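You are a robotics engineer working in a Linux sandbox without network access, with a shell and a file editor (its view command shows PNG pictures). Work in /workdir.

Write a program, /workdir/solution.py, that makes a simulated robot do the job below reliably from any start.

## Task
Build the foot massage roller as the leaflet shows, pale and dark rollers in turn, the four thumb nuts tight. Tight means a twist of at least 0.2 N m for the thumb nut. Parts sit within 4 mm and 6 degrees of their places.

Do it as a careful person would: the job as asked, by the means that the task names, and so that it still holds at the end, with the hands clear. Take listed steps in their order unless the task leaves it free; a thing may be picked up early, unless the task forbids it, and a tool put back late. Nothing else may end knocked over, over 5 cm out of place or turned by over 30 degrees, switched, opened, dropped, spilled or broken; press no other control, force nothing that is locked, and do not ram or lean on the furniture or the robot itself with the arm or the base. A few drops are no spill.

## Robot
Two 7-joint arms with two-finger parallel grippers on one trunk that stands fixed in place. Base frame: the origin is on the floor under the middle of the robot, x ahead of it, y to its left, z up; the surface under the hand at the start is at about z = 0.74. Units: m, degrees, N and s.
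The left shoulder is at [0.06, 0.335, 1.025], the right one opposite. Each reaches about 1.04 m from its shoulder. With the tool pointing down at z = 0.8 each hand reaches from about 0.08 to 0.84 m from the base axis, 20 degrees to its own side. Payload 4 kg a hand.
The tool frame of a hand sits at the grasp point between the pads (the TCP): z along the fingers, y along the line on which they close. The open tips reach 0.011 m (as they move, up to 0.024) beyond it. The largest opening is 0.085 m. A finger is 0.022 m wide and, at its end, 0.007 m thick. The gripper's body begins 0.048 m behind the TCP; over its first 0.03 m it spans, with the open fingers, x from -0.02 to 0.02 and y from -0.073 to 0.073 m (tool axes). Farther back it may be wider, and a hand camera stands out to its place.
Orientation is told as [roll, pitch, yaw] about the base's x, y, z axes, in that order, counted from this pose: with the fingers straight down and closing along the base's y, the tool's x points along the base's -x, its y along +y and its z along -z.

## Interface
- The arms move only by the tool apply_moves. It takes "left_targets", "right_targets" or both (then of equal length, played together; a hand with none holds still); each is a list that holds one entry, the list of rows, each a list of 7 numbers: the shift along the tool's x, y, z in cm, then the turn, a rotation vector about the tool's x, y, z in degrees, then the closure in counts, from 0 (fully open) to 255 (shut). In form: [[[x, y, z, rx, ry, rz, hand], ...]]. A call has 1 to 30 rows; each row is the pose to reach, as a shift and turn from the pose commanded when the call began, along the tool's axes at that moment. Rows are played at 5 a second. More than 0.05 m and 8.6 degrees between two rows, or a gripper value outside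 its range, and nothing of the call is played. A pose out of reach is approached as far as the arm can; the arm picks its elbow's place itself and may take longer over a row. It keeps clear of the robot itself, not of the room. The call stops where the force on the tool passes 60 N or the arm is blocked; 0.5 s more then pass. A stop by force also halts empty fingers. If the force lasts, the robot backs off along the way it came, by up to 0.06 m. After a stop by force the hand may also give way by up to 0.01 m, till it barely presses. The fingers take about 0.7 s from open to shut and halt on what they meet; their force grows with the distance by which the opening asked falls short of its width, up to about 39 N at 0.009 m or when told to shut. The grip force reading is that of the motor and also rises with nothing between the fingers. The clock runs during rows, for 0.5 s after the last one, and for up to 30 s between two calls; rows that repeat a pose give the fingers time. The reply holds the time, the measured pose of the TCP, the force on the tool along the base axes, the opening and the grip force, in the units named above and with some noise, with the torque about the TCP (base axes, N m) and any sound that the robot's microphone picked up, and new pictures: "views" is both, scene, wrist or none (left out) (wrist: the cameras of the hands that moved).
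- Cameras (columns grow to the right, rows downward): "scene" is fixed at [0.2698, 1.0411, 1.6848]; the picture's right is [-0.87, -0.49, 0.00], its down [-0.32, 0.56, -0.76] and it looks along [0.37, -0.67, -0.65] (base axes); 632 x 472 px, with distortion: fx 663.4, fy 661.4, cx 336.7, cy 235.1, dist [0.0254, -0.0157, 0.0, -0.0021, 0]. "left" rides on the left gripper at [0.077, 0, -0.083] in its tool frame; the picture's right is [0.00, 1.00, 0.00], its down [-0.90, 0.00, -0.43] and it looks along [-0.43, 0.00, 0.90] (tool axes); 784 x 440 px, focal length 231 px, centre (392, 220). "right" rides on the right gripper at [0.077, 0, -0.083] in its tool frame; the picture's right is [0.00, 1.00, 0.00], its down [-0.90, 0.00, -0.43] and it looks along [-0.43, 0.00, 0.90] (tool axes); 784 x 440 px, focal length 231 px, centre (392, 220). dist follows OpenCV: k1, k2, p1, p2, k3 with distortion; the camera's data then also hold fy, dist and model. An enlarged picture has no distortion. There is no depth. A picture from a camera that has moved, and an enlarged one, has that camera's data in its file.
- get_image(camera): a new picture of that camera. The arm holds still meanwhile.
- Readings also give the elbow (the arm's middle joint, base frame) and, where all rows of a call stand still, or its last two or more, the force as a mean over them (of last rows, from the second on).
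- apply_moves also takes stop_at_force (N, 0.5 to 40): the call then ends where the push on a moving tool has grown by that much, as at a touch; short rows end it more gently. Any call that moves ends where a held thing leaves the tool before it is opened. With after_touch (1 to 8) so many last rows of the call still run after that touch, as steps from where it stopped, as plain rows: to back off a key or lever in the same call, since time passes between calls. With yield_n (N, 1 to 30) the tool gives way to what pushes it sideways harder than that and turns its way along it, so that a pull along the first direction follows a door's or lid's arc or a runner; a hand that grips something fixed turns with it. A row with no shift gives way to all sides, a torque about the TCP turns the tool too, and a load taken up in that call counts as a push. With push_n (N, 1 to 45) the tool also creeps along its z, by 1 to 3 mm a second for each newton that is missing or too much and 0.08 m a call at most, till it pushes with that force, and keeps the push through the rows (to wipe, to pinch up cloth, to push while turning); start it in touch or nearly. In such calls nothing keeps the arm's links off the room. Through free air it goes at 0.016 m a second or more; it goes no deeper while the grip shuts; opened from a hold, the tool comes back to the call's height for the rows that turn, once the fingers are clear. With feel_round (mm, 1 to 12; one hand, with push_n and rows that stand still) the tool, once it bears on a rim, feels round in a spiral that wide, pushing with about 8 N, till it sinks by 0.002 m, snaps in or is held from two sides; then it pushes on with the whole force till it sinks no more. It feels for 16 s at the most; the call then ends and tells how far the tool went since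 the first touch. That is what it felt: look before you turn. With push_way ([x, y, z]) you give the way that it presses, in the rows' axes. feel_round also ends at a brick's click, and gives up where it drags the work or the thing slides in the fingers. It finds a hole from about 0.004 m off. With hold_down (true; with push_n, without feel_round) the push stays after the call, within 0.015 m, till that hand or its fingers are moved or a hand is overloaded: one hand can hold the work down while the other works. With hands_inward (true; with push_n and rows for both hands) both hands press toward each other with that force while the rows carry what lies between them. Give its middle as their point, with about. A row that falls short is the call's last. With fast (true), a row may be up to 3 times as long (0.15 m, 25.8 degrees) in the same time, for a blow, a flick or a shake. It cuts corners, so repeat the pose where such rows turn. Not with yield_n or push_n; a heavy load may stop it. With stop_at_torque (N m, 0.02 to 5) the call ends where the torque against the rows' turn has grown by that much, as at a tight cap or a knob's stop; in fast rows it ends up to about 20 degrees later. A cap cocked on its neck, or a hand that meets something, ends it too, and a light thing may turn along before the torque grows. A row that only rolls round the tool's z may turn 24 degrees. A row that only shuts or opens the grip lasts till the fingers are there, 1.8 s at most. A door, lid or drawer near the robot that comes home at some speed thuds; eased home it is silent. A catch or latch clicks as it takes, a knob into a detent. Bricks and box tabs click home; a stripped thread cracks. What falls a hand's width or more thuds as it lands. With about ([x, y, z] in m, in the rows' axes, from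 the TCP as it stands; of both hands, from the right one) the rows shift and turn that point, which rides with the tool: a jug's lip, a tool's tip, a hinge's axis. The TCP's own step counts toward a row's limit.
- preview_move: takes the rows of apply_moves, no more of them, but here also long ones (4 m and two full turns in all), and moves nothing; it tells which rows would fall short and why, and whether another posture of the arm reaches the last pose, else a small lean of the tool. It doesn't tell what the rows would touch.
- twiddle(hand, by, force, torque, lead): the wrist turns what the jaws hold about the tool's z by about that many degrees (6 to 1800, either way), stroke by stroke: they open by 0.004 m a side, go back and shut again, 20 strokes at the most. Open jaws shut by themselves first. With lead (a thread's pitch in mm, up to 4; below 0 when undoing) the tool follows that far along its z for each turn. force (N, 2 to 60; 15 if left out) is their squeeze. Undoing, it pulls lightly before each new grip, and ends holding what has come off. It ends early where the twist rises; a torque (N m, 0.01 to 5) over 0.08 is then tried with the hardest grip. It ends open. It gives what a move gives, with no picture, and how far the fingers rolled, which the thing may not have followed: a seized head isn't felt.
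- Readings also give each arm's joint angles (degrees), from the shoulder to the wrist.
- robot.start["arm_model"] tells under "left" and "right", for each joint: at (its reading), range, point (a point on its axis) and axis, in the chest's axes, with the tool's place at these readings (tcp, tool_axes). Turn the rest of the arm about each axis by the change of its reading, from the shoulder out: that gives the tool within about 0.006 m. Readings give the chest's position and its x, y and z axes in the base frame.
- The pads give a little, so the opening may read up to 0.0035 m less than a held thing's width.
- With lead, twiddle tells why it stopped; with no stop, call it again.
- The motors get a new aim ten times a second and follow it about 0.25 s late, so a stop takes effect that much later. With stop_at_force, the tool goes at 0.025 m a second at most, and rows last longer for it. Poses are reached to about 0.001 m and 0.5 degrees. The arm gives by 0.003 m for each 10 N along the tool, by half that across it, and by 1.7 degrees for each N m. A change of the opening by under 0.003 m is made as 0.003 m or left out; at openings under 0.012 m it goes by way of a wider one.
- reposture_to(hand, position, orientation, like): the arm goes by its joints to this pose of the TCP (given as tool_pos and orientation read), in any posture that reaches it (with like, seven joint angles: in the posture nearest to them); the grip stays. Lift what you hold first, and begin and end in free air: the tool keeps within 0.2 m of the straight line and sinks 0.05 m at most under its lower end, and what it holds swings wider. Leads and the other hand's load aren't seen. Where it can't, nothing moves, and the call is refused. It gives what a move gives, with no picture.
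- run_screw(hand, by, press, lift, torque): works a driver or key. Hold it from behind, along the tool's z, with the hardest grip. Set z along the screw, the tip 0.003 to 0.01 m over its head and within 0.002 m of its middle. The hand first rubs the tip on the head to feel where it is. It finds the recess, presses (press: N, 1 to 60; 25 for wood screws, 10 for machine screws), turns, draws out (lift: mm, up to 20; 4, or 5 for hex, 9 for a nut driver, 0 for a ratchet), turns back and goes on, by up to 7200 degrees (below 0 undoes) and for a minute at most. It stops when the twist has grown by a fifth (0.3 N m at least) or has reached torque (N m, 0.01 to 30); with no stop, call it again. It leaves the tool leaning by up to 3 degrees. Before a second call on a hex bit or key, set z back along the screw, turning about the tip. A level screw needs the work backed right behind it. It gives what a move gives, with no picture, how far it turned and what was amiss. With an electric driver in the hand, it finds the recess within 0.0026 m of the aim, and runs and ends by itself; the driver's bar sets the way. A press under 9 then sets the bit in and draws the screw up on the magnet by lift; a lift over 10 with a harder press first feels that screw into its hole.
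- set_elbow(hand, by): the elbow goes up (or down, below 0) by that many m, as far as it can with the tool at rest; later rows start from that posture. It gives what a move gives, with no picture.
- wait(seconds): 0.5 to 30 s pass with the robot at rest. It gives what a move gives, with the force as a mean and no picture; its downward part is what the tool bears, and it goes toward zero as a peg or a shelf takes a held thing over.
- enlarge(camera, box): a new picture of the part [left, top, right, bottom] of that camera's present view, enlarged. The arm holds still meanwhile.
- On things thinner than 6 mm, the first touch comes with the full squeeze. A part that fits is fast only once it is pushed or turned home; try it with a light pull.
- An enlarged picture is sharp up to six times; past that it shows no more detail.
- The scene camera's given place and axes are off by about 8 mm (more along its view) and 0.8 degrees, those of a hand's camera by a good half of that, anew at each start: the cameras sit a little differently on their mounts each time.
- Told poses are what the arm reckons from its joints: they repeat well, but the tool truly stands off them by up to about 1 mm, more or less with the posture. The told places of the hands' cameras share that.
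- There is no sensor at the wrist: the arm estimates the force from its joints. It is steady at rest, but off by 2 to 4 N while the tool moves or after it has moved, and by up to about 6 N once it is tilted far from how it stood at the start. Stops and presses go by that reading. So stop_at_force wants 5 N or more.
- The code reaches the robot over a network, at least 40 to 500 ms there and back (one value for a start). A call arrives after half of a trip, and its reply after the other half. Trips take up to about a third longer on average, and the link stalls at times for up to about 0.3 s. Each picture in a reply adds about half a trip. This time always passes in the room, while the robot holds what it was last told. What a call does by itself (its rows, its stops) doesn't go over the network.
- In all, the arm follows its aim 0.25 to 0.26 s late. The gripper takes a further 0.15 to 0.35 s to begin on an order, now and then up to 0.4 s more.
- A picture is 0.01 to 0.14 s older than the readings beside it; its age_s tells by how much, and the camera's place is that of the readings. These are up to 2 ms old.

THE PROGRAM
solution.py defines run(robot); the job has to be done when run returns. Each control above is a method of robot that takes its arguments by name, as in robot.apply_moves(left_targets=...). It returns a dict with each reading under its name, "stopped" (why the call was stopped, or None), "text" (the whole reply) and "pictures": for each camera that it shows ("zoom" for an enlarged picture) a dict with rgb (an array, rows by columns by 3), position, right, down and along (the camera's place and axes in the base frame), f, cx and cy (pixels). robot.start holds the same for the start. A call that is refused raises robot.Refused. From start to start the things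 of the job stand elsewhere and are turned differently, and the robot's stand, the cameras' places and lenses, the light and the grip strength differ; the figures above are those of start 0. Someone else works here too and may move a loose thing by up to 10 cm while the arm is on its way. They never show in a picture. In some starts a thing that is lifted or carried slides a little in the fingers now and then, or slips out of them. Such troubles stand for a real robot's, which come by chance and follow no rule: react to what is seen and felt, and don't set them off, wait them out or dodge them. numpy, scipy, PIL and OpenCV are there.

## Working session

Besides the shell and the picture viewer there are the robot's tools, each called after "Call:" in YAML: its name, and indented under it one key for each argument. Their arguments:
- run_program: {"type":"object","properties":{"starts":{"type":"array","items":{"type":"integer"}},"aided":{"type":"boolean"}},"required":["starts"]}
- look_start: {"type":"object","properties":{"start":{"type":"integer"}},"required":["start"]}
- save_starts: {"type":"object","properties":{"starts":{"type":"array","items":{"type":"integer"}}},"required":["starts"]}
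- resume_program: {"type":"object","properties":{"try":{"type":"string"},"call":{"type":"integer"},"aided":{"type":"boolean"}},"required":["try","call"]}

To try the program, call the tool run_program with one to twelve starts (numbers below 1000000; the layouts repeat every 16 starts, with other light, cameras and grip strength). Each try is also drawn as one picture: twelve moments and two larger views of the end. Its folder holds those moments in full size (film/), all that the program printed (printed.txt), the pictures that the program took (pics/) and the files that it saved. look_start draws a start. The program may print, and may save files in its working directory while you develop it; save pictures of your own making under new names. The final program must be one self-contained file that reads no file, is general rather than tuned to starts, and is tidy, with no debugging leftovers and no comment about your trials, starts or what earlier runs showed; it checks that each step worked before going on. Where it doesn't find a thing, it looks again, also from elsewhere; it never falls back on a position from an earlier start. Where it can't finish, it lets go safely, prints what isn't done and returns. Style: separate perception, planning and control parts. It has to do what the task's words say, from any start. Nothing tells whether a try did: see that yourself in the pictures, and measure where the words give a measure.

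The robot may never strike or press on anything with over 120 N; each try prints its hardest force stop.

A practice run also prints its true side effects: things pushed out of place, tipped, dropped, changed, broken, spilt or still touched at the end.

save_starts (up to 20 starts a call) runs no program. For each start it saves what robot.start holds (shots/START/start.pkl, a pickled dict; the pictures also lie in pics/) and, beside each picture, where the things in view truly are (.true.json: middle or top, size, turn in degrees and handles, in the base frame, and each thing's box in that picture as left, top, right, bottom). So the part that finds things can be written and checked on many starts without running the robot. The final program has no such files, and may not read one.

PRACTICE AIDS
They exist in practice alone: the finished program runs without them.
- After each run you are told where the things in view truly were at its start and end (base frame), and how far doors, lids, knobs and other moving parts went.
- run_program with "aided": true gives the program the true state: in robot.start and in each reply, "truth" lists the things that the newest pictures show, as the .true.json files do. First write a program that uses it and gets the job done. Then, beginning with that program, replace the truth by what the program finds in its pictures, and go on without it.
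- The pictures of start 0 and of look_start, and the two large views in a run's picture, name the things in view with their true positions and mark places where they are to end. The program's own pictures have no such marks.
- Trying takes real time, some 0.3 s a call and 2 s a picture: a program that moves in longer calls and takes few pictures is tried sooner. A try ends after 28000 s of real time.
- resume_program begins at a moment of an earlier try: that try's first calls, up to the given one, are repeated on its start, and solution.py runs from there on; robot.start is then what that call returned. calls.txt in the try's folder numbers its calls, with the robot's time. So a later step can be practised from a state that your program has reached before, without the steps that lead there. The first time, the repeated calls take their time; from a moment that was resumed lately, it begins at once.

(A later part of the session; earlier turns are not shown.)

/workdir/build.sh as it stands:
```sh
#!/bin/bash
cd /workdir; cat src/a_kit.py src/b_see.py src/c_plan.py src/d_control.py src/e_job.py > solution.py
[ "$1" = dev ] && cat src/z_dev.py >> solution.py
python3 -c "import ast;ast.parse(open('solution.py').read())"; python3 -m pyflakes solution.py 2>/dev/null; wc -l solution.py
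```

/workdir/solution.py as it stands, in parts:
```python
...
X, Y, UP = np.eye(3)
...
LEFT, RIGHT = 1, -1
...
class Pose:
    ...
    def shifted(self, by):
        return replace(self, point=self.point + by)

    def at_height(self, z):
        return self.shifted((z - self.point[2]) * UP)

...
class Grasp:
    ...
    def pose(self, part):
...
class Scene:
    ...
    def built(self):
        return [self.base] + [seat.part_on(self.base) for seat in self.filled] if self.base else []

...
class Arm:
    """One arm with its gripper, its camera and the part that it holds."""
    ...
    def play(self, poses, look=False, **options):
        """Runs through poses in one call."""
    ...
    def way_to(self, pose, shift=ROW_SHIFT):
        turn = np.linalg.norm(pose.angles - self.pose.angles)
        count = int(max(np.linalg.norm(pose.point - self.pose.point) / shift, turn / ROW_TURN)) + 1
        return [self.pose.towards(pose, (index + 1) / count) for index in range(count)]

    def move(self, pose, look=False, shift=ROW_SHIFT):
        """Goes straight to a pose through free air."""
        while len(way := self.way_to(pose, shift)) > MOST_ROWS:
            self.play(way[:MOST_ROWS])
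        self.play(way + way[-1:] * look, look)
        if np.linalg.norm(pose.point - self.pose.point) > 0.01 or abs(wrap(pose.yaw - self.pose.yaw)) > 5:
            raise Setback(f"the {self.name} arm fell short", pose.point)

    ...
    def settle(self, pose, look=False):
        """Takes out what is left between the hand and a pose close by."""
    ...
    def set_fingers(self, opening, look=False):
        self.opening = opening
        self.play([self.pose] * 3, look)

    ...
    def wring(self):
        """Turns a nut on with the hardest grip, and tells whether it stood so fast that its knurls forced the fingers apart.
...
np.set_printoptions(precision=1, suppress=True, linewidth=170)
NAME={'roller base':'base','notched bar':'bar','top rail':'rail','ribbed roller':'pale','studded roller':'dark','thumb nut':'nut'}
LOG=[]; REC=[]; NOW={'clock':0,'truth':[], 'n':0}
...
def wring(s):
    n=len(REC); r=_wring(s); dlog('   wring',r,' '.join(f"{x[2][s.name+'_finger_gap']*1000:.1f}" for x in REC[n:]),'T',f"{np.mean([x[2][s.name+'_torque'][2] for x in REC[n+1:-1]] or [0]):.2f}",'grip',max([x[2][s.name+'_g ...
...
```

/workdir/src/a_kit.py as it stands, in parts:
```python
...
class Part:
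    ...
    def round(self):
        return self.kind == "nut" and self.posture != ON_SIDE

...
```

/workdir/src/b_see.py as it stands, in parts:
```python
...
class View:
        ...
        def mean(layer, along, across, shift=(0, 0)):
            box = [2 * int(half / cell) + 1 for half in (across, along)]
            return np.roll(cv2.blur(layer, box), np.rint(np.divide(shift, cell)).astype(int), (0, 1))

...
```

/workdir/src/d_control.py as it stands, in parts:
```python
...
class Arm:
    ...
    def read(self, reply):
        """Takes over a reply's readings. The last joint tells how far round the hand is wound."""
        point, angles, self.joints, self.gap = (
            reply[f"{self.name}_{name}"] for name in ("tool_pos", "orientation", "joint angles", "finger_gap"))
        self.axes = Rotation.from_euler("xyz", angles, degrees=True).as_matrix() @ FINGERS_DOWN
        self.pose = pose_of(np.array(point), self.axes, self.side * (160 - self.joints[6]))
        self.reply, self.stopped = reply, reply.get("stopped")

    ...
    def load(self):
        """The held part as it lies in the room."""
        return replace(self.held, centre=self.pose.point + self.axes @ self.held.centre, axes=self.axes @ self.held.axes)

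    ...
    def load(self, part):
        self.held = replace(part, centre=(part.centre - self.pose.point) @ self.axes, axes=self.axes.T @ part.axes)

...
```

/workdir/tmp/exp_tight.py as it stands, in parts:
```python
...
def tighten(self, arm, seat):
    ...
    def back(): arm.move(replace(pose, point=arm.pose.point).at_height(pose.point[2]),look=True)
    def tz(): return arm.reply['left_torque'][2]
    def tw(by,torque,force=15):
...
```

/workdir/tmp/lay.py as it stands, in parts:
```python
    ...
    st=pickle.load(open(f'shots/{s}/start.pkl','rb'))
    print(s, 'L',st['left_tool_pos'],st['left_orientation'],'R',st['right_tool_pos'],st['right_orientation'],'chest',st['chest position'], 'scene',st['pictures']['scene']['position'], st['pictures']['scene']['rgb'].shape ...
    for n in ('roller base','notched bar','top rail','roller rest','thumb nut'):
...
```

```bash
cd /workdir; grep -h "wring" runs/030_start19[0-3]/log.txt | cut -c1-150 | head -40; echo; for s in 190 191 192 193 194 195 196 197 198 199 200 201; do echo -n "$s "; grep -h "wring" runs/030_start$s/log.txt | awk '{printf "%s", substr($4,1,1)}'; echo -n " grip "; grep -h "wring" runs/030_start$s/log.txt | tail -1 | awk '{printf "%s", $NF}';  echo -n " Ttrue "; grep -h "wring True" runs/030_start$s/log.txt | awk '{s+=$(NF-2);n++} END{printf "%.2f", s/n}'; echo -n " Tfalse "; grep -h "wring False" runs/030_start$s/log.txt | awk '{s+=$(NF-2);n++} END{printf "%.2f", s/n}'; echo " feel $(grep -c feel_round runs/030_start$s/log.txt)"; done
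```

```text
#317 t781    wring False 25.2 25.2 25.2 25.2 25.2 25.2 25.2 25.2 25.2 25.2 25.2 25.2 25.2 38.4 T 0.09 grip 37.2
#333 t863    wring False 25.2 25.2 25.2 25.2 25.2 25.2 25.2 25.2 25.2 25.2 25.2 25.2 25.2 38.4 T 0.02 grip 37.4
#349 t937    wring True 26.0 26.0 26.0 25.6 25.2 25.6 25.6 26.0 26.0 25.6 25.2 25.2 25.6 38.8 T 0.21 grip 37.3
#364 t961    wring True 25.6 26.0 26.0 25.6 25.2 25.2 25.6 26.0 26.0 25.6 25.2 25.2 25.6 38.4 T 0.22 grip 37.5
#403 t1087    wring False 25.2 25.2 25.2 25.2 25.2 25.2 25.2 25.2 25.2 25.2 25.2 25.2 25.2 38.0 T 0.08 grip 37.4
#419 t1171    wring False 25.2 25.2 25.2 25.2 25.2 25.2 25.2 25.2 25.2 25.2 25.2 25.2 25.2 38.4 T 0.10 grip 37.3
#435 t1243    wring True 25.2 25.6 26.0 26.0 25.6 25.6 25.2 25.6 26.0 26.0 26.0 25.6 25.2 38.4 T 0.27 grip 37.3
#450 t1264    wring True 25.2 25.6 25.6 26.0 26.0 25.6 25.2 25.2 25.6 26.0 26.0 25.6 25.2 38.4 T 0.30 grip 37.4
#491 t1413    wring False 26.0 26.0 26.0 26.0 26.0 26.0 26.0 26.0 26.0 26.0 26.0 26.0 26.0 38.8 T 0.04 grip 37.4
#508 t1504    wring False 26.0 26.0 26.0 26.0 26.0 26.0 26.0 26.0 26.0 26.0 26.0 26.0 25.6 38.8 T -0.02 grip 37.3
#524 t1553    wring True 25.6 26.0 26.0 25.6 25.2 25.2 25.6 26.0 26.0 25.6 25.2 25.2 25.6 38.4 T 0.19 grip 37.2
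#539 t1574    wring True 25.6 26.0 26.0 26.0 25.6 25.2 25.6 26.0 26.0 26.0 25.6 25.2 25.6 38.4 T 0.13 grip 37.1
#580 t1712    wring False 26.0 26.0 26.0 26.0 26.0 26.0 26.0 26.0 26.0 26.0 26.0 26.0 26.0 38.8 T -0.03 grip 37.0
#597 t1802    wring False 26.0 26.0 26.0 26.0 26.0 26.0 26.0 26.0 26.0 26.0 26.0 26.0 26.0 38.8 T 0.02 grip 37.1
#613 t1853    wring True 25.2 25.6 26.0 26.0 25.6 25.2 25.2 25.6 26.0 26.0 25.6 25.2 25.2 38.4 T 0.14 grip 37.2
#628 t1875    wring True 25.2 25.6 26.0 26.0 25.6 25.6 25.2 25.6 26.0 26.0 26.0 25.6 25.2 38.4 T 0.19 grip 37.3
#320 t726    wring False 25.6 25.6 25.6 25.6 25.6 25.6 25.6 25.6 25.6 25.6 25.6 25.6 25.6 38.4 T 0.04 grip 36.2
#336 t804    wring False 25.6 25.6 25.6 25.6 25.6 25.6 25.6 25.6 25.6 25.6 25.6 25.6 25.6 38.4 T 0.06 grip 36.1
#352 t876    wring True 25.6 26.0 26.0 25.6 25.2 25.2 25.6 26.0 26.0 25.6 25.6 25.2 25.6 38.4 T 0.23 grip 36.5
#367 t896    wring True 25.6 26.0 26.0 25.6 25.6 25.2 25.6 26.0 26.0 26.0 25.6 25.2 25.6 38.4 T 0.18 grip 36.3
#407 t1017    wring False 25.6 25.6 25.6 25.6 25.6 25.6 25.6 25.6 25.6 25.6 25.6 25.6 25.6 38.4 T 0.06 grip 36.4
#423 t1098    wring False 25.6 25.6 25.6 25.6 25.6 25.6 25.6 25.6 25.6 25.6 25.2 25.2 25.2 38.4 T -0.01 grip 36.3
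#439 t1166    wring True 26.0 26.0 25.6 25.2 25.2 25.6 26.0 26.0 25.6 25.2 25.2 25.6 26.0 38.8 T 0.28 grip 36.2
#454 t1184    wring True 26.0 26.0 25.6 25.2 25.2 25.6 26.0 26.0 25.6 25.6 25.2 25.6 26.0 38.8 T 0.24 grip 36.1
#485 t1299    wring False 25.6 25.6 25.6 25.6 25.6 25.6 25.6 25.6 25.6 25.6 25.6 25.6 25.6 38.8 T -0.03 grip 36.4
#502 t1387    wring False 26.0 26.0 26.0 26.0 26.0 26.0 26.0 26.0 26.0 26.0 26.0 26.0 26.0 38.8 T 0.07 grip 36.2
#518 t1434    wring True 25.2 25.2 25.6 26.0 26.0 25.6 25.2 25.2 25.6 26.0 26.0 26.0 25.6 38.4 T 0.18 grip 36.3
#533 t1453    wring True 25.6 25.2 25.6 26.0 26.0 26.0 25.6 25.2 25.6 25.6 26.0 26.0 25.6 38.4 T 0.23 grip 36.6
#574 t1582    wring False 25.6 25.6 25.6 25.6 25.6 25.6 25.6 25.6 25.6 25.6 25.6 25.6 25.6 38.4 T 0.05 grip 36.5
#591 t1671    wring False 26.0 26.0 26.0 26.0 26.0 26.0 26.0 26.0 26.0 26.0 26.0 26.0 26.0 38.8 T 0.10 grip 36.5
#607 t1719    wring True 25.6 25.6 26.0 26.0 25.6 25.2 25.2 25.6 26.0 26.0 25.6 25.2 25.2 38.4 T 0.18 grip 36.3
#622 t1738    wring True 25.2 25.6 26.0 26.0 25.6 25.2 25.2 25.6 26.0 26.0 25.6 25.6 25.2 38.4 T 0.30 grip 36.3
#306 t689    wring False 25.9 25.6 25.6 25.6 25.6 25.6 25.6 25.6 25.6 25.6 25.6 25.6 25.6 38.7 T -0.06 grip 22.2
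#322 t769    wring False 25.9 25.9 25.9 25.9 25.9 25.9 25.9 25.9 25.9 25.9 25.9 25.9 25.9 38.1 T 0.02 grip 22.5
#338 t862    wring True 25.9 25.9 25.9 25.6 25.3 25.6 25.9 25.9 25.9 25.6 25.3 25.6 25.9 38.1 T 0.06 grip 22.2
#353 t881    wring True 25.9 25.9 25.9 25.6 25.3 25.6 25.6 25.9 25.9 25.6 25.3 25.3 25.6 38.7 T 0.08 grip 22.4
#394 t1014    wring False 25.3 25.3 25.3 25.3 25.3 25.3 25.3 25.3 25.3 25.3 25.3 25.3 25.3 38.4 T -0.06 grip 21.9
#410 t1095    wring False 25.3 25.3 25.3 25.3 25.3 25.3 25.3 25.3 25.3 25.3 25.3 25.3 25.3 38.4 T -0.07 grip 22.5
#426 t1187    wring True 25.6 25.3 25.3 25.6 25.9 25.9 25.6 25.3 25.3 25.6 25.9 25.9 25.6 38.7 T 0.03 grip 22.2
#441 t1205    wring True 25.6 25.6 25.3 25.6 25.9 25.9 25.6 25.6 25.3 25.6 25.9 25.9 25.9 38.1 T 0.09 grip 21.9

190 FFTTFFTTFFTTFFTT grip 37.3 Ttrue 0.21 Tfalse 0.04 feel 2
191 FFTTFFTTFFTTFFTT grip 36.3 Ttrue 0.23 Tfalse 0.04 feel 1
192 FFTTFFTTFFTTFFTT grip 22.1 Ttrue 0.13 Tfalse 0.01 feel 5
193 FFTTFFTTFFTTFFTT grip 42.0 Ttrue 0.14 Tfalse -0.07 feel 3
194 FFTTFFTTFFTTFFTT grip 28.3 Ttrue 0.12 Tfalse 0.02 feel 2
195 FFTTFFTTFFTTFFTT grip 33.2 Ttrue 0.09 Tfalse -0.05 feel 2
196 FFTTFFTTFFTTFFTT grip 41.2 Ttrue 0.26 Tfalse 0.02 feel 2
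197 FFTTFFTTFFTTFFTT grip 36.2 Ttrue 0.12 Tfalse -0.04 feel 2
198 FFTTFFTTFFTTFFTT grip 35.8 Ttrue 0.24 Tfalse 0.07 feel 2
199 FFTTFFTTFFTTFFTT grip 37.4 Ttrue 0.21 Tfalse 0.05 feel 3
200 FFTTFFTTFFTTFFTT grip 33.3 Ttrue 0.12 Tfalse -0.06 feel 1
201 FFTTFFTTFFTTFFTT grip 42.2 Ttrue 0.30 Tfalse 0.07 feel 1
```

```bash
cd /workdir && n=$(grep -n "fill far rail" runs/030_start191/log.txt | head -1 | cut -d: -f1); sed -n "$n,+62p" runs/030_start191/log.txt | cut -c1-200
```

```text
#230 t485 fill far rail
#234 t495   inspect base ok [651.3  48.8 750. ] tilt 0.0 sup 0.94 moved [ 0.7  0.7 -0. ] px 1.0 err[ 1.3 -0.2  0. ] dyaw 0.2 truetilt 0
#234 t495 pick rail[736.3 383.4 746. ] -1 Grasp(side=1, grip=Grip(pitch=25.0, rise=0.002, offset=0.022), yaw=np.float64(178.50711370235354), pitch=25.0, shift=0.0, spare=0.014)
#235 t499   pick rail ok [736.2 383.2 746. ] tilt 0.0 sup 1.00 moved [-0.1 -0.3 -0. ] px 0.4 err[ 0.2 -0.8 -0. ] dyaw 0.4 truetilt 0
#236 t500   pick rail ok [735.8 383.5 746. ] tilt 0.0 sup 1.00 moved [-0.4  0.3 -0. ] px 1.0 err[-0.2 -0.5 -0. ] dyaw 0.5 truetilt 0
#237 t502     apply_m {'stop_at_force': 12} z 0.7685 F [1.2, -0.7, 1.3] gap 0.0364 
#237 t502   pick rail ok [736.  383.4 746. ] tilt 0.0 sup 1.00 moved [ 0.2 -0.1  0. ] px 0.5 err[ 0.  -0.6 -0. ] dyaw 0.5 truetilt 0
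#237 t502    settle [0.3 0.2 0.1] -0.09
#238 t504   pick rail ok [737.5 383.9 746. ] tilt 0.0 sup 1.00 moved [1.5 0.6 0. ] px 3.2 err[ 0.5 -0.1 -1. ] dyaw -0.4 truetilt 0
#240 t509   check_load rail ok [712.5  46.9 837.8] tilt 0.7 sup 0.89 moved [0.1 0.2 1.3] px 0.8 err[ 0.5 -1.1  0.8] dyaw -0.3 truetilt 0
#241 t511   check_load rail ok [711.7  48.8 822.1] tilt 0.8 sup 0.87 moved [0.1 0.2 0.9] px 0.4 err[ 0.7 -0.2  0.1] dyaw 0.2 truetilt 0
#243 t512    settle [ 0.1 -0.1  0.5] -0.02
#244 t515     apply_m {'stop_at_force': 9} z 0.8241 F [-1.5, -0.8, 2.4] gap 0.022 stopped in row 8 (left hand): the force on the tool changed 
#245 t516     apply_m {'stop_at_force': 9} z 0.8232 F [-0.6, -1.1, 0.7] gap 0.022 stopped in row 3 (left hand): the force on the tool changed 
#246 t532     apply_m {'push_n': 6, 'feel_round': 3} z 0.8157 F [2.4, 1.7, 6.8] gap 0.022  the left tool went since the first touch: [-0.0101, -0.0026, -0.0003]
#251 t541   inspect base ok [638.3  49.1 750. ] tilt 0.0 sup 0.83 moved [ -0.1 -13.   -0. ] px 18.6 err[-4.7  0.1  0. ] dyaw 0.2 truetilt 0
#251 t541   seated rail FAIL [701.4  47.3 796.4] tilt 0.1 sup 0.53 moved [-1.3  3.1  2.4] px 3.4 err[-1.6  2.3  2.4] dyaw 0.0 truetilt 0
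#251 t541 recover the far rail does not sit in its place
#255 t550   find_base base ok [638.3  49.  750. ] tilt 0.0 sup 0.99 moved [ 0.1 -0.   0. ] px 0.1 err[-4.7  0.   0. ] dyaw 0.1 truetilt 0
#255 t550   review rail FAIL [707.1  44.2 789.4] tilt 1.6 sup 0.36 moved [ 3.9 -4.2 -4.6] px 3.9 err[ 4.1 -0.8 -4.6] dyaw 1.9 truetilt 0
#255 t550   discover rail ok [703.   44.4 793.5] tilt 0.1 sup 0.76 moved [ -0.5  -2.3 -10.5] px 7.7 err[-0.  -0.6 -0.5] dyaw 0.0 truetilt 0
#255 t550 fill far rail
#258 t563   inspect base ok [638.3  48.9 750. ] tilt 0.0 sup 0.98 moved [ 0.1 -0.   0. ] px 0.2 err[-4.7 -0.1  0. ] dyaw 0.1 truetilt 0
#258 t563 pick rail[703.   44.4 793.5] 87 Grasp(side=1, grip=Grip(pitch=25.0, rise=0.002, offset=0.022), yaw=np.float64(87.04035942075132), pitch=25.0, shift=0.0, spare=0.014)
#259 t565   pick rail ok [703.1  45.3 793.5] tilt 0.1 sup 0.78 moved [ 0.9 -0.1  0. ] px 1.2 err[ 0.1  0.3 -0.5] dyaw 0.1 truetilt 0
#260 t566   pick rail FAIL [704.3  47.4 793.5] tilt 0.1 sup 0.20 moved [ 2.1 -1.1  0. ] px 5.2 err[ 1.3  2.4 -0.5] dyaw -0.5 truetilt 0
#260 t566 recover the rail part is not where it was
#265 t576   find_base base ok [644.5  48.8 750. ] tilt 0.0 sup 0.65 moved [-0.3  6.1 -0. ] px 5.2 err[ 1.5 -0.2  0. ] dyaw 0.1 truetilt 0
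#265 t576   review rail ok [703.3  44.7 793. ] tilt 0.1 sup 0.78 moved [-0.6 -0.2 -0.6] px 0.9 err[ 0.3 -0.3 -1. ] dyaw 0.1 truetilt 0
#265 t576 fill far rail
#265 t576 fill near rail
#268 t584   inspect base ok [642.9  48.7 750. ] tilt 0.0 sup 0.99 moved [ 0.2 -1.6  0. ] px 1.7 err[-0.1 -0.3  0. ] dyaw 0.1 truetilt 0
#268 t584 pick rail[683. 456. 746.] -12 Grasp(side=1, grip=Grip(pitch=25.0, rise=0.002, offset=0.022), yaw=np.float64(168.3417984327179), pitch=25.0, shift=0.0, spare=0.014)
#269 t588   pick rail ok [683.  456.2 746. ] tilt 0.0 sup 1.00 moved [-0.   0.2 -0. ] px 0.1 err[ 0.   0.2 -0. ] dyaw 0.2 truetilt 0
#270 t589   pick rail ok [682.9 456.2 746. ] tilt 0.0 sup 1.00 moved [-0.1 -0.   0. ] px 0.3 err[-0.1  0.2 -0. ] dyaw 0.3 truetilt 0
#271 t591     apply_m {'stop_at_force': 12} z 0.7682 F [1.3, -0.7, 1.3] gap 0.0368 
#271 t591   pick rail ok [682.7 456.2 746. ] tilt 0.0 sup 1.00 moved [-0.2 -0.   0. ] px 0.5 err[-0.3  0.2 -0. ] dyaw 0.3 truetilt 0
#274 t594    settle [ 0.1 -0.1  0.2] -0.08
#275 t595   pick rail ok [682.9 457.  746. ] tilt 0.0 sup 0.94 moved [0.  0.8 0. ] px 1.9 err[-0.1  0.  -0. ] dyaw 0.3 truetilt 0
#277 t600   check_load rail ok [582.6  50.7 835.6] tilt 0.6 sup 0.89 moved [ 0.5 -0.2  0.4] px 0.2 err[ 0.6 -0.3  0.6] dyaw 0.2 truetilt 0
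#278 t602   check_load rail ok [582.7  51.6 821.2] tilt 0.9 sup 0.86 moved [ 0.6 -0.2  0.1] px 0.1 err[-0.3 -0.4  0.2] dyaw 0.3 truetilt 0
#281 t605    settle [-0.3 -0.6  0.2] -0.02
#282 t607     apply_m {'stop_at_force': 9} z 0.8168 F [-2.4, 0.6, 7.0] gap 0.022 
#287 t616   inspect base ok [642.8  48.8 750. ] tilt 0.0 sup 1.00 moved [-0.1 -0.  -0. ] px 0.3 err[-0.2 -0.2  0. ] dyaw 0.2 truetilt 0
#287 t616   seated rail ok [583.2  50.9 793.6] tilt 0.1 sup 0.87 moved [ 0.8  0.3 -0.4] px 0.3 err[ 0.2 -1.1 -0.4] dyaw 0.2 truetilt 0
#287 t616 fill far left nut
#289 t620   inspect base ok [642.9  49.3 750. ] tilt 0.0 sup 1.00 moved [-0.4  0.  -0. ] px 5.2 err[-0.1  0.3  0. ] dyaw 0.3 truetilt 0
#289 t620 pick nut[562.7 226.4 747. ] 0 Grasp(side=1, grip=Grip(pitch=0.0, rise=0.003, offset=0.0), yaw=np.float64(120.0), pitch=0.0, shift=0.0, spare=0.014)
#290 t622   pick nut ok [562.3 226.4 747. ] tilt 0.0 sup 1.00 moved [-0.5 -0.1  0. ] px 0.5 err[ 0.3 -0.6 -0. ] dyaw 0.0 truetilt 0
#291 t624   pick nut ok [562.1 226.7 747. ] tilt 0.0 sup 1.00 moved [-0.1  0.3 -0. ] px 0.5 err[ 0.1 -0.3 -0. ] dyaw 0.0 truetilt 0
#292 t626     apply_m {'stop_at_force': 12} z 0.767 F [1.5, -2.2, 0.4] gap 0.04 
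#292 t626    settle [-0.1  0.   0. ] -0.10
#293 t628   pick nut FAIL [562.2 226.6 747. ] tilt 0.0 sup 0.58 moved [ 0.1  0.  -0. ] px 0.2 err[ 0.2 -0.4 -0. ] dyaw 0.0 truetilt 1
#299 t636   check_load nut ok [709.4 174.4 840.1] tilt 0.4 sup 0.76 moved [ 0.2  0.2 -0.4] px 1.1 err[ 0.4 -0.6  0.1] dyaw 0.0 truetilt 1
#303 t640    settle [ 0.2 -0.6 -0.2] -0.10
#304 t641     apply_m {'stop_at_force': 6} z 0.8334 F [-1.8, -2.1, 4.1] gap 0.0252 
#304 t641   check_load nut ok [708.7 173.6 812.8] tilt 0.5 sup 0.88 moved [ 0.2  0.1 -0.3] px 1.2 err[-0.3 -0.4 -0.2] dyaw 0.0 truetilt 0
#304 t641    set_nut held [ 0.3 -0.  20.3] foot 0.8060
#305 t703     twiddle {'hand': 'left', 'by': 1080, 'force': 15, 'torque': 0.35, 'lead': 1.0} z 0.8314 F [0.6, -1.4, 0.2] gap 0.0384  fingers rolled: 820.0 strokes: 6
#320 t726    wring False 25.6 25.6 25.6 25.6 25.6 25.6 25.6 25.6 25.6 25.6 25.6 25.6 25.6 38.4 T 0.04 grip 36.2
#321 t785     twiddle {'hand': 'left', 'by': 1080, 'force': 15, 'torque': 0.35, 'lead': 1.0} z 0.8263 F [0.4, -0.6, 1.1] gap 0.0384  fingers rolled: 750.0 strokes: 5
#336 t804    wring False 25.6 25.6 25.6 25.6 25.6 25.6 25.6 25.6 25.6 25.6 25.6 25.6 25.6 38.4 T 0.06 grip 36.1
#337 t858     twiddle {'hand': 'left', 'by': 1080, 'force': 15, 'torque': 0.35, 'lead': 1.0} z 0.8282 F [1.1, -2.2, -0.5] gap 0.0384 the twist at the wrist rose to the torque asked for fingers rolled:
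```

```bash
cd /workdir && grep -h "feel_round" runs/030_start*/log.txt | sed 's/apply_m {[^}]*}//; s/the [a-z]* tool went since the first touch//' | cut -c1-160; cat > tmp/t41.py <<'E'
import pickle,glob,numpy as np,re
np.set_printoptions(precision=2,suppress=True,linewidth=200)
rows=[]
for d in sorted(glob.glob('/workdir/runs/030_*')+glob.glob('/workdir/runs/025_*')):
    R=[r for r in pickle.load(open(d+'/rec.pkl','rb')) if not isinstance(r[2],str)]
    L=open(d+'/log.txt').read().split('\n'); data={True:[],False:[]}; grip=0
    for l in L:
        m=re.match(r'#(\d+) t\d+ +wring (\w+)',l)
        if not m: continue
        n=int(m[1]); h='left' if 'left_targets' in R[n][1] else 'right'
        g=np.array([R[i][2][h+'_finger_gap'] for i in range(n-13,n)]); T=np.array([R[i][2][h+'_torque'][2] for i in range(n-13,n)]); grip=R[n-1][2][h+'_gripper_force']
        data[m[2]=='True'].append((h,g,T))
    if not data[True]: continue
    base={h:np.mean([T[1:] for hh,g,T in data[False] if hh==h]) for h in('left','right')}
    ph=[[] for _ in range(6)]
    for h,g,T in data[True]:
        z=((g[1:]-g[1:].mean())*np.exp(2j*np.pi*np.arange(12)/6)).sum(); top=np.angle(z)/2/np.pi*6
        for i in range(12): ph[int(np.round(i-top+3))%6].append(T[1+i]-base[h])
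    tw=[('rose' in r[2]['text'] and 'asked' in r[2]['text']) for r in R if r[0]=='twiddle']
    rows.append((grip,d[-3:],np.array([np.mean(p) for p in ph]),''.join('T' if t else '.' for t in tw)))
for r in sorted(rows,key=lambda r:r[0]): print(*r)
E
python3 tmp/t41.py
```

```text
#240 t574      z 0.8181 F [1.9, 4.3, 4.3] gap 0.022  : [-0.0048, -0.0008, -0.0007]
#474 t1322      z 0.8325 F [-1.9, -3.3, 1.5] gap 0.0252 stopped in row 2 (right hand): it sank and bears again, or i : [-0.0008, 0.0008, -0.0045]
#246 t532      z 0.8157 F [2.4, 1.7, 6.8] gap 0.022  : [-0.0101, -0.0026, -0.0003]
#100 t249      z 0.8206 F [0.9, -2.0, 2.8] gap 0.0221 stopped in row 2 (left hand): it sank and bears again, or is : [-0.0008, 0.0013, -0.007]
#101 t256      z 0.7906 F [0.5, -2.0, 2.4] gap 0.0221 stopped in row 2 (left hand): it sank and bears again, or is : [0.001, -0.0007, -0.0302]
#125 t310      z 0.7925 F [1.8, -4.7, 3.5] gap 0.0221  : [-0.009, 0.0015, -0.0004]
#264 t566      z 0.817 F [-1.5, -1.5, 1.3] gap 0.0221 stopped in row 2 (left hand): it sank and bears again, or is : [-0.0011, 0.0015, -0.0004]
#378 t932      z 0.8328 F [0.4, 0.5, 0.3] gap 0.0253 stopped in row 2 (left hand): it sank and bears again, or is : [-0.0022, -0.002, -0.0042]
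#108 t276      z 0.7897 F [-1.4, 0.0, 2.4] gap 0.0221 stopped in row 2 (left hand): it sank and bears again, or is : [-0.0011, 0.0001, -0.0299]
#192 t447      z 0.8008 F [-0.8, 0.5, -0.6] gap 0.0283 stopped in row 2 (right hand): it sank and bears again, or i : [-0.0012, -0.0042, -0.0049]
#269 t606      z 0.816 F [-1.2, -0.8, 1.8] gap 0.0221 stopped in row 2 (left hand): it sank and bears again, or is : [-0.0016, 0.0022, -0.008]
#131 t313      z 0.7894 F [0.4, -0.6, -0.4] gap 0.022 stopped in row 2 (left hand): it sank and bears again, or is : [-0.0018, 0.0, -0.0122]
#250 t543      z 0.8165 F [-6.8, 0.1, 7.0] gap 0.022  : [-0.0012, 0.0016, -0.0005]
#247 t530      z 0.8165 F [-2.5, -2.7, 0.6] gap 0.022 stopped in row 2 (left hand): it sank and bears again, or is : [-0.0028, -0.0007, -0.0035]
#268 t586      z 0.8164 F [-3.4, -3.1, 4.0] gap 0.022  : [-0.0048, -0.0007, -0.0005]
#109 t236      z 0.791 F [-1.2, -2.0, 0.7] gap 0.0221 stopped in row 2 (left hand): it sank and bears again, or is : [-0.0025, -0.0004, -0.0292]
#476 t1111      z 0.832 F [-4.2, 1.2, 0.3] gap 0.0252 stopped in row 2 (right hand): it sank and bears again, or i : [-0.0053, -0.0022, -0.0043]
#104 t274      z 0.7904 F [-0.2, -0.3, 1.1] gap 0.0221 stopped in row 2 (left hand): it sank and bears again, or is : [0.0001, 0.0021, -0.0379]
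#253 t575      z 0.8175 F [-0.1, 1.5, 3.7] gap 0.0221 stopped in row 2 (left hand): it sank and bears again, or is : [-0.0008, 0.0012, -0.005]
#106 t240      z 0.7903 F [-1.4, -0.3, 1.8] gap 0.022 stopped in row 2 (left hand): it sank and bears again, or is : [-0.0013, -0.0002, -0.0379]
#477 t1140      z 0.8327 F [-0.3, 1.7, 1.3] gap 0.0252 stopped in row 2 (right hand): it sank and bears again, or i : [-0.0042, 0.0014, -0.0043]
#103 t290      z 0.7907 F [1.6, 3.2, -0.4] gap 0.022 stopped in row 2 (left hand): it sank and bears again, or is : [0.0002, 0.0026, -0.0379]
#127 t358      z 0.7898 F [3.2, -1.6, 4.0] gap 0.022  : [-0.0059, 0.0034, -0.0006]
#268 t671      z 0.8161 F [-1.9, 2.3, 6.6] gap 0.022  : [-0.0031, 0.0029, -0.0008]
#105 t270      z 0.7906 F [-0.6, -3.0, 0.7] gap 0.0221 stopped in row 2 (left hand): it sank and bears again, or is : [-0.0021, -0.0003, -0.0301]
#238 t491      z 0.8146 F [2.5, 0.4, 1.9] gap 0.022 stopped in row 2 (left hand): it sank and bears again, or is : [-0.0048, 0.0008, -0.0044]
20.8 184 [ 0.13  0.17  0.11  0.08  0.05 -0.03] ............
21.8 192 [0.09 0.22 0.14 0.1  0.08 0.03] ............
28.1 194 [ 0.11  0.22  0.15  0.12  0.07 -0.03] ..T.........
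31.4 186 [0.18 0.31 0.23 0.14 0.11 0.04] ..T..T..T..T
32.6 195 [ 0.14  0.31  0.19  0.14  0.08 -0.02] .....T.....T
32.8 200 [0.18 0.31 0.23 0.16 0.12 0.04] ..T..T..T..T
34.5 182 [ 0.11  0.3   0.2   0.13  0.09 -0.  ] ..T..T..T..T
35.3 197 [0.14 0.29 0.21 0.21 0.1  0.01] ..T..T..T..T
35.4 187 [0.23 0.32 0.27 0.18 0.11 0.07] ..T..T..T..T
35.8 198 [0.16 0.32 0.25 0.15 0.13 0.01] ..T..T..T..T
35.9 181 [0.14 0.29 0.24 0.18 0.09 0.02] ..T.....T..T
35.9 191 [0.22 0.32 0.25 0.19 0.1  0.03] ..T..T..T..T
36.7 190 [0.16 0.31 0.29 0.16 0.09 0.04] ..T..T..T..T
37.2 199 [0.13 0.27 0.24 0.17 0.13 0.02] ..T..T..T..T
39.7 185 [0.26 0.42 0.32 0.25 0.12 0.09] ..T..T..T..T
40.1 183 [0.13 0.29 0.23 0.12 0.08 0.05] ..T..T..T..T
40.7 180 [ 0.17  0.38  0.31  0.24  0.12 -0.01] ..T..T..T..T
41.1 196 [0.24 0.4  0.31 0.25 0.14 0.08] ..T..T..T..T
41.4 193 [0.16 0.37 0.25 0.21 0.14 0.09] ..T..T..T..T
41.6 201 [0.19 0.44 0.3  0.24 0.13 0.13] ..T..T..T..T
42.5 189 [0.22 0.41 0.29 0.23 0.1  0.03] ..T..T..T..T
42.8 188 [0.21 0.36 0.32 0.21 0.18 0.03] ..T..T..T..T
43.8 179 [0.2  0.39 0.28 0.29 0.18 0.08] ..T..T..T..T
```

```bash
cd /workdir
./build.sh && cat >> solution.py <<'E'

def run(robot):
    arm=Arm.__new__(Arm); arm.robot,arm.side,arm.name=robot,LEFT,'left'; arm.held=None; arm.opening=0.038; arm.read(robot.start)
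    p0=replace(arm.pose,pitch=0.0,yaw=90.0)
    def nut():
        arm.play([arm.pose],True); t=min((t for t in arm.reply['truth'] if t['name']=='thumb nut'),key=lambda t:np.linalg.norm(np.array(t['centre'][:2])-p0.point[:2]))
        b=[t for t in arm.reply['truth'] if t['name']=='roller base']
        return t,f"nut {t['centre']} {t['yaw']} base {b and (b[0]['centre'],b[0]['yaw'],b[0]['tilt'])}"
    T=lambda:arm.reply['left_torque'][2]
    t,s=nut(); print(s,arm.pose.point,t)
    p0=replace(p0,point=np.array([*t['centre'][:2],p0.point[2]]))
    for k in range(2):
        arm.move(p0); print('wring',arm.wring(),nut()[1])
    top=p0.at_height(0.814+0.024)
    arm.move(top.shifted(0.006*UP)); arm.set_fingers(0.018)
    for push in (15,25,35,44):
        arm.move(top.shifted(0.004*UP)); free=[]
        for i in range(6):
            arm.play([replace(arm.pose,yaw=arm.pose.yaw-5)]*2); free.append(T())
        arm.move(top.shifted(0.004*UP)); arm.settle(top.shifted(0.004*UP))
        arm.play([arm.pose]*10,push_n=push); z=arm.pose.point[2]; out=[]
        for i in range(8):
            arm.play([replace(arm.pose,yaw=arm.pose.yaw-5)]*2,push_n=push); out.append(T())
        print(push,'z',z,arm.pose.point,'gap',arm.gap,'F',arm.reply['left_wrist_force'],'free',free,'press',out,f'diff {np.mean(out)-np.mean(free):.2f}')
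        arm.move(arm.pose.shifted(0.02*UP)); print('   ',nut()[1])
E
```

```text
1632 solution.py
```

Call:
resume_program:
  try: "030_start192"
  call: 353
  aided: true

```text
start 192: the program crashed; ended at 950 s after 55 calls; force stops 0; side effects: none; picture: runs/031_start192/film.png
truly, at the start (base frame, m): roller base middle [0.767, 0.057, 0.775], turned -82.0 degrees; notched bar middle [0.675, 0.272, 0.755], turned -2.0 degrees; top rail middle [0.735, 0.387, 0.746], turned 1.0 degrees; notched bar middle [0.678, 0.333, 0.755], turned -1.0 degrees; top rail middle [0.72, 0.475, 0.746], turned -10.0 degrees; ribbed roller middle [0.714, -0.171, 0.762], turned -68.0 degrees; studded roller middle [0.771, -0.31, 0.762], turned -68.0 degrees; ribbed roller middle [0.733, -0.217, 0.762], turned -68.0 degrees; studded roller middle [0.789, -0.356, 0.762], turned -68.0 degrees; ribbed roller middle [0.752, -0.264, 0.762], turned -68.0 degrees; thumb nut middle [0.594, 0.151, 0.747], turned -168.0 degrees; thumb nut middle [0.632, 0.067, 0.747], turned 177.0 degrees; thumb nut middle [0.604, 0.01, 0.747], turned -162.0 degrees; thumb nut middle [0.545, 0.075, 0.747], turned -159.0 degrees; roller rest middle [0.752, -0.264, 0.746], turned -68.0 degrees
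truly, at the end (base frame, m): roller base middle [0.64, 0.05, 0.775], turned -91.0 degrees; notched bar middle [0.701, 0.049, 0.773], turned -91.0 degrees; top rail middle [0.701, 0.048, 0.794], turned -91.0 degrees; notched bar middle [0.58, 0.052, 0.773], turned -91.0 degrees; top rail middle [0.58, 0.052, 0.794], turned -91.0 degrees; ribbed roller middle [0.641, 0.15, 0.782], turned -92.0 degrees; studded roller middle [0.64, 0.1, 0.782], turned -91.0 degrees; ribbed roller middle [0.64, 0.051, 0.782], turned -91.0 degrees; studded roller middle [0.639, 0.0, 0.782], turned -91.0 degrees; ribbed roller middle [0.638, -0.049, 0.782], turned -92.0 degrees; thumb nut middle [0.702, 0.177, 0.807], turned 111.0 degrees; thumb nut middle [0.54, -0.052, 0.747], turned -155.0 degrees; thumb nut middle [0.54, 0.011, 0.747], turned 168.0 degrees; thumb nut middle [0.545, 0.075, 0.747], turned -159.0 degrees; leaflet middle [1.021, 0.152, 0.873], turned -95.0 degrees; roller rest middle [0.752, -0.264, 0.746], turned -68.0 degrees
nut [0.702, 0.177, 0.807] 112.0 base ([0.64, 0.05, 0.775], -91.0, 0) [0.7014 0.1769 0.8283] {'name': 'thumb nut', 'centre': [0.702, 0.177, 0.807], 'size': [0.026, 0.026, 0.014], 'yaw': 112.0, 'tilt': 0, 'foot_top_z': [0.8, 0.814]}
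wring True nut [0.702, 0.177, 0.807] 111.0 base ([0.64, 0.05, 0.775], -91.0, 0)
wring True nut [0.702, 0.177, 0.807] 111.0 base ([0.64, 0.05, 0.775], -91.0, 0)
15 z 0.838 [0.7014 0.1715 0.8379] gap 0.0184 F [-4.6, -4.2, 14.4] free [-0.04, -0.1, -0.06, -0.05, -0.2, -0.09] press [-0.08, -0.25, 0.01, 0.08, 0.05, -0.05, 0.05, -0.02] diff 0.06
Traceback (most recent call last):
  File "solution.py", line 1657, in run
    arm.move(arm.pose.shifted(0.02*UP)); print('   ',nut()[1])
    ~~~~~~~~^^^^^^^^^^^^^^^^^^^^^^^^^^^
  File "solution.py", line 1086, in move
    raise Setback(f"the {self.name} arm fell short", pose.point)
<run_path>.Setback: the left arm fell short
```

```bash
cd /workdir && ./build.sh && cat >> solution.py <<'E'

def run(robot):
    arm=Arm.__new__(Arm); arm.robot,arm.side,arm.name=robot,LEFT,'left'; arm.held=None; arm.opening=0.038; arm.read(robot.start)
    p0=replace(arm.pose,pitch=0.0,yaw=90.0)
    def nut():
        arm.play([arm.pose],True); t=min((t for t in arm.reply['truth'] if t['name']=='thumb nut'),key=lambda t:np.linalg.norm(np.array(t['centre'][:2])-p0.point[:2]))
        b=[t for t in arm.reply['truth'] if t['name']=='roller base']
        return t,f"nut {t['centre']} {t['yaw']} base {b and (b[0]['centre'],b[0]['yaw'],b[0]['tilt'])}"
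    T=lambda:arm.reply['left_torque'][2]
    def go(p):
        for _ in range(3):
            arm.play(arm.way_to(p,0.01))
            if np.linalg.norm(arm.pose.point-p.point)<0.001: break
    t,s=nut(); print(s)
    for push in (15,25,35,44):
        top=replace(p0,point=np.array([*t['centre'][:2],0.838]))
        go(top.shifted(0.006*UP)); arm.set_fingers(0.018); free=[]
        for i in range(8):
            arm.play([replace(top.shifted(0.006*UP),yaw=90-5*i-5)]*2); free.append(T())
        go(top.shifted(0.003*UP)); arm.settle(top.shifted(0.003*UP))
        arm.play([arm.pose]*10,push_n=push); z=arm.pose.point[2]; out=[]; d=[]
        for i in range(8):
            arm.play([replace(top.at_height(arm.pose.point[2]),yaw=90-5*i-5)]*2,push_n=push); out.append(T()); d.append(tuple(np.round((arm.pose.point-top.point)*1000,1).tolist()))
        print(push,'gap',arm.gap,'F',arm.reply['left_wrist_force'],'free',free,'press',out,f'diff {np.mean(out)-np.mean(free):.2f}',d[::2],arm.reply['left_orientation'])
        go(arm.pose.shifted(0.02*UP)); t,s=nut(); print('   ',s)
E
```

```text
1632 solution.py
```

Call:
resume_program:
  try: "030_start192"
  call: 353
  aided: true

```text
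start 192: the program crashed; ended at 1005 s after 97 calls; force stops 0; side effects: none; picture: runs/032_start192/film.png
truly, at the start (base frame, m): roller base middle [0.767, 0.057, 0.775], turned -82.0 degrees; notched bar middle [0.675, 0.272, 0.755], turned -2.0 degrees; top rail middle [0.735, 0.387, 0.746], turned 1.0 degrees; notched bar middle [0.678, 0.333, 0.755], turned -1.0 degrees; top rail middle [0.72, 0.475, 0.746], turned -10.0 degrees; ribbed roller middle [0.714, -0.171, 0.762], turned -68.0 degrees; studded roller middle [0.771, -0.31, 0.762], turned -68.0 degrees; ribbed roller middle [0.733, -0.217, 0.762], turned -68.0 degrees; studded roller middle [0.789, -0.356, 0.762], turned -68.0 degrees; ribbed roller middle [0.752, -0.264, 0.762], turned -68.0 degrees; thumb nut middle [0.594, 0.151, 0.747], turned -168.0 degrees; thumb nut middle [0.632, 0.067, 0.747], turned 177.0 degrees; thumb nut middle [0.604, 0.01, 0.747], turned -162.0 degrees; thumb nut middle [0.545, 0.075, 0.747], turned -159.0 degrees; roller rest middle [0.752, -0.264, 0.746], turned -68.0 degrees
truly, at the end (base frame, m): roller base middle [0.633, 0.056, 0.775], turned -95.0 degrees; notched bar middle [0.693, 0.05, 0.773], turned -95.0 degrees; top rail middle [0.693, 0.05, 0.794], turned -95.0 degrees; notched bar middle [0.573, 0.062, 0.773], turned -95.0 degrees; top rail middle [0.573, 0.062, 0.794], turned -95.0 degrees; ribbed roller middle [0.641, 0.156, 0.782], turned -96.0 degrees; studded roller middle [0.637, 0.106, 0.782], turned -95.0 degrees; ribbed roller middle [0.632, 0.057, 0.782], turned -96.0 degrees; studded roller middle [0.628, 0.006, 0.782], turned -95.0 degrees; ribbed roller middle [0.624, -0.043, 0.782], turned -96.0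 degrees; thumb nut middle [0.704, 0.178, 0.807], turned 108.0 degrees; thumb nut middle [0.534, -0.05, 0.747], turned -149.0 degrees; thumb nut middle [0.54, 0.011, 0.747], turned 168.0 degrees; thumb nut middle [0.545, 0.075, 0.747], turned -159.0 degrees; leaflet middle [1.021, 0.152, 0.873], turned -95.0 degrees; roller rest middle [0.752, -0.264, 0.746], turned -68.0 degrees
nut [0.702, 0.177, 0.807] 112.0 base ([0.64, 0.05, 0.775], -91.0, 0)
15 gap 0.0179 F [-2.0, -3.4, 15.1] free [-0.03, -0.19, 0.1, -0.05, -0.1, -0.08, -0.06, -0.03] press [0.0, -0.08, -0.06, 0.08, -0.01, 0.06, 0.0, 0.07] diff 0.06 [(0.3, -0.8, -0.1), (-0.2, -2.3, -0.1), (-0.6, -1.9, -0.2), (0.4, 1.5, -0.3)] [-0.1, -0.3, 50.1]
    nut [0.702, 0.177, 0.807] 113.0 base ([0.64, 0.05, 0.775], -91.0, 0)
25 gap 0.0192 F [-1.3, -8.2, 25.4] free [0.09, -0.04, -0.13, -0.08, -0.07, -0.17, 0.09, 0.01] press [0.05, 0.01, -0.1, 0.19, 0.05, -0.06, 0.09, 0.11] diff 0.08 [(1.4, -1.2, -0.1), (-1.0, -2.6, -0.3), (-0.1, -2.3, -0.4), (0.3, 0.4, -0.4)] [0.1, 0.0, 50.0]
    nut [0.702, 0.177, 0.807] 113.0 base ([0.64, 0.05, 0.775], -91.0, 0)
35 gap 0.0189 F [1.0, 0.1, 1.6] free [-0.21, -0.21, 0.04, -0.11, -0.09, -0.1, -0.18, -0.06] press [0.16, 0.16, 0.02, -0.04, 0.27, 0.13, 0.0, -0.16] diff 0.18 [(1.2, -1.0, -0.4), (-0.2, -2.4, -0.1), (0.8, -4.5, -0.3), (-1.5, -3.8, -0.5)] [-1.7, 0.0, 49.6]
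    nut [0.703, 0.178, 0.807] 111.0 base ([0.638, 0.052, 0.775], -92.0, 0)
44 gap 0.016 F [-0.2, -2.1, 16.9] free [-0.02, -0.1, -0.09, 0.05, 0.06, -0.1, -0.16, -0.16] press [0.12, 0.06, -0.24, 0.22, -0.01, 0.14, -0.11, -0.04] diff 0.08 [(1.7, -1.7, -0.2), (-0.3, -3.8, 0.0), (-2.0, -3.4, -0.1), (2.3, -1.8, -2.0)] [-0.4, -0.4, 50.1]
Traceback (most recent call last):
  File "solution.py", line 1657, in run
    go(arm.pose.shifted(0.02*UP)); t,s=nut(); print('   ',s)
    ~~^^^^^^^^^^^^^^^^^^^^^^^^^^^
  File "solution.py", line 1644, in go
    arm.play(arm.way_to(p,0.01))
    ~~~~~~~~^^^^^^^^^^^^^^^^^^^^
  File "solution.py", line 1073, in play
    raise Setback(f"the {self.name} arm stopped: {self.stopped}", self.pose.point)
<run_path>.Setback: the left arm stopped: stopped in row 3 (left hand): the held thing left the tool; the commanded pose is now the measured one
```

```bash
cd /workdir && ./build.sh && cat >> solution.py <<'E'

def run(robot):
    import pickle
    arm=Arm.__new__(Arm); arm.robot,arm.side,arm.name=robot,LEFT,'left'; arm.held=None; arm.opening=0.038; arm.read(robot.start)
    p0=replace(arm.pose,pitch=0.0,yaw=90.0,point=np.array([0.702,0.177,arm.pose.point[2]])); D=[]
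    def step(a,c,n=2,**k):
        r=robot.apply_moves(left_targets=[[[0,0,0,0,0,a,c]]*n],views='none',**k); arm.read(r); return r
    for rep in range(4):
        for c in (255,140):
            arm.opening=0.038; arm.move(replace(p0,yaw=110.0)); arm.settle(replace(p0,yaw=110.0)); step(0,c,3)
            for i in range(60):
                r=step(1,c); D.append((rep,c,i,r['left_torque'][2],r['left_orientation'][2],r['left_finger_gap'],r['left_gripper_force']))
            step(0,140,3)
    pickle.dump(D,open('d.pkl','wb'))
    for th in (0.12,0.16,0.2,0.24,0.28,0.32):
        for c in (255,140):
            out=[]
            for rep in range(5):
                arm.opening=0.038; arm.move(replace(p0,yaw=110.0-6*rep)); step(0,c,3); y=arm.pose.yaw
                r=robot.apply_moves(left_targets=[[[0,0,0,0,0,2*(i+1),c] for i in range(30)]],views='none',stop_at_torque=th); arm.read(r)
                out.append(round(y-arm.pose.yaw)); step(0,140,3)
            print(th,c,out)
E
```

```text
1632 solution.py
```

Call:
resume_program:
  try: "030_start192"
  call: 353
  aided: true

```text
start 192: the program ran to its end; ended at 2059 s after 761 calls; force stops 0; side effects: none; picture: runs/033_start192/film.png
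truly, at the start (base frame, m): roller base middle [0.767, 0.057, 0.775], turned -82.0 degrees; notched bar middle [0.675, 0.272, 0.755], turned -2.0 degrees; top rail middle [0.735, 0.387, 0.746], turned 1.0 degrees; notched bar middle [0.678, 0.333, 0.755], turned -1.0 degrees; top rail middle [0.72, 0.475, 0.746], turned -10.0 degrees; ribbed roller middle [0.714, -0.171, 0.762], turned -68.0 degrees; studded roller middle [0.771, -0.31, 0.762], turned -68.0 degrees; ribbed roller middle [0.733, -0.217, 0.762], turned -68.0 degrees; studded roller middle [0.789, -0.356, 0.762], turned -68.0 degrees; ribbed roller middle [0.752, -0.264, 0.762], turned -68.0 degrees; thumb nut middle [0.594, 0.151, 0.747], turned -168.0 degrees; thumb nut middle [0.632, 0.067, 0.747], turned 177.0 degrees; thumb nut middle [0.604, 0.01, 0.747], turned -162.0 degrees; thumb nut middle [0.545, 0.075, 0.747], turned -159.0 degrees; roller rest middle [0.752, -0.264, 0.746], turned -68.0 degrees
truly, at the end (base frame, m): roller base middle [0.64, 0.05, 0.775], turned -91.0 degrees; notched bar middle [0.7, 0.049, 0.773], turned -91.0 degrees; top rail middle [0.701, 0.048, 0.794], turned -91.0 degrees; notched bar middle [0.58, 0.052, 0.773], turned -91.0 degrees; top rail middle [0.58, 0.052, 0.794], turned -91.0 degrees; ribbed roller middle [0.642, 0.15, 0.782], turned -92.0 degrees; studded roller middle [0.641, 0.1, 0.782], turned -91.0 degrees; ribbed roller middle [0.64, 0.051, 0.782], turned -92.0 degrees; studded roller middle [0.639, 0.0, 0.782], turned -91.0 degrees; ribbed roller middle [0.638, -0.049, 0.782], turned -92.0 degrees; thumb nut middle [0.702, 0.177, 0.807], turned 98.0 degrees; thumb nut middle [0.54, -0.052, 0.747], turned -155.0 degrees; thumb nut middle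 [0.54, 0.011, 0.747], turned 168.0 degrees; thumb nut middle [0.545, 0.075, 0.747], turned -159.0 degrees; leaflet middle [1.021, 0.152, 0.873], turned -95.0 degrees; roller rest middle [0.752, -0.264, 0.746], turned -68.0 degrees
0.12 255 [1, 1, 10, 4, 1]
0.12 140 [31, 2, 60, 3, 36]
0.16 255 [0, 4, 17, 8, 1]
0.16 140 [60, 60, 60, 7, 60]
0.2 255 [60, 17, 60, 9, 2]
0.2 140 [60, 60, 60, 60, 60]
0.24 255 [4, 60, 60, 10, 3]
0.24 140 [60, 60, 60, 31, 60]
0.28 255 [59, 5, 60, 41, 3]
0.28 140 [60, 60, 60, 6, 60]
0.32 255 [60, 60, 44, 11, 5]
0.32 140 [10, 45, 60, 60, 48]
```

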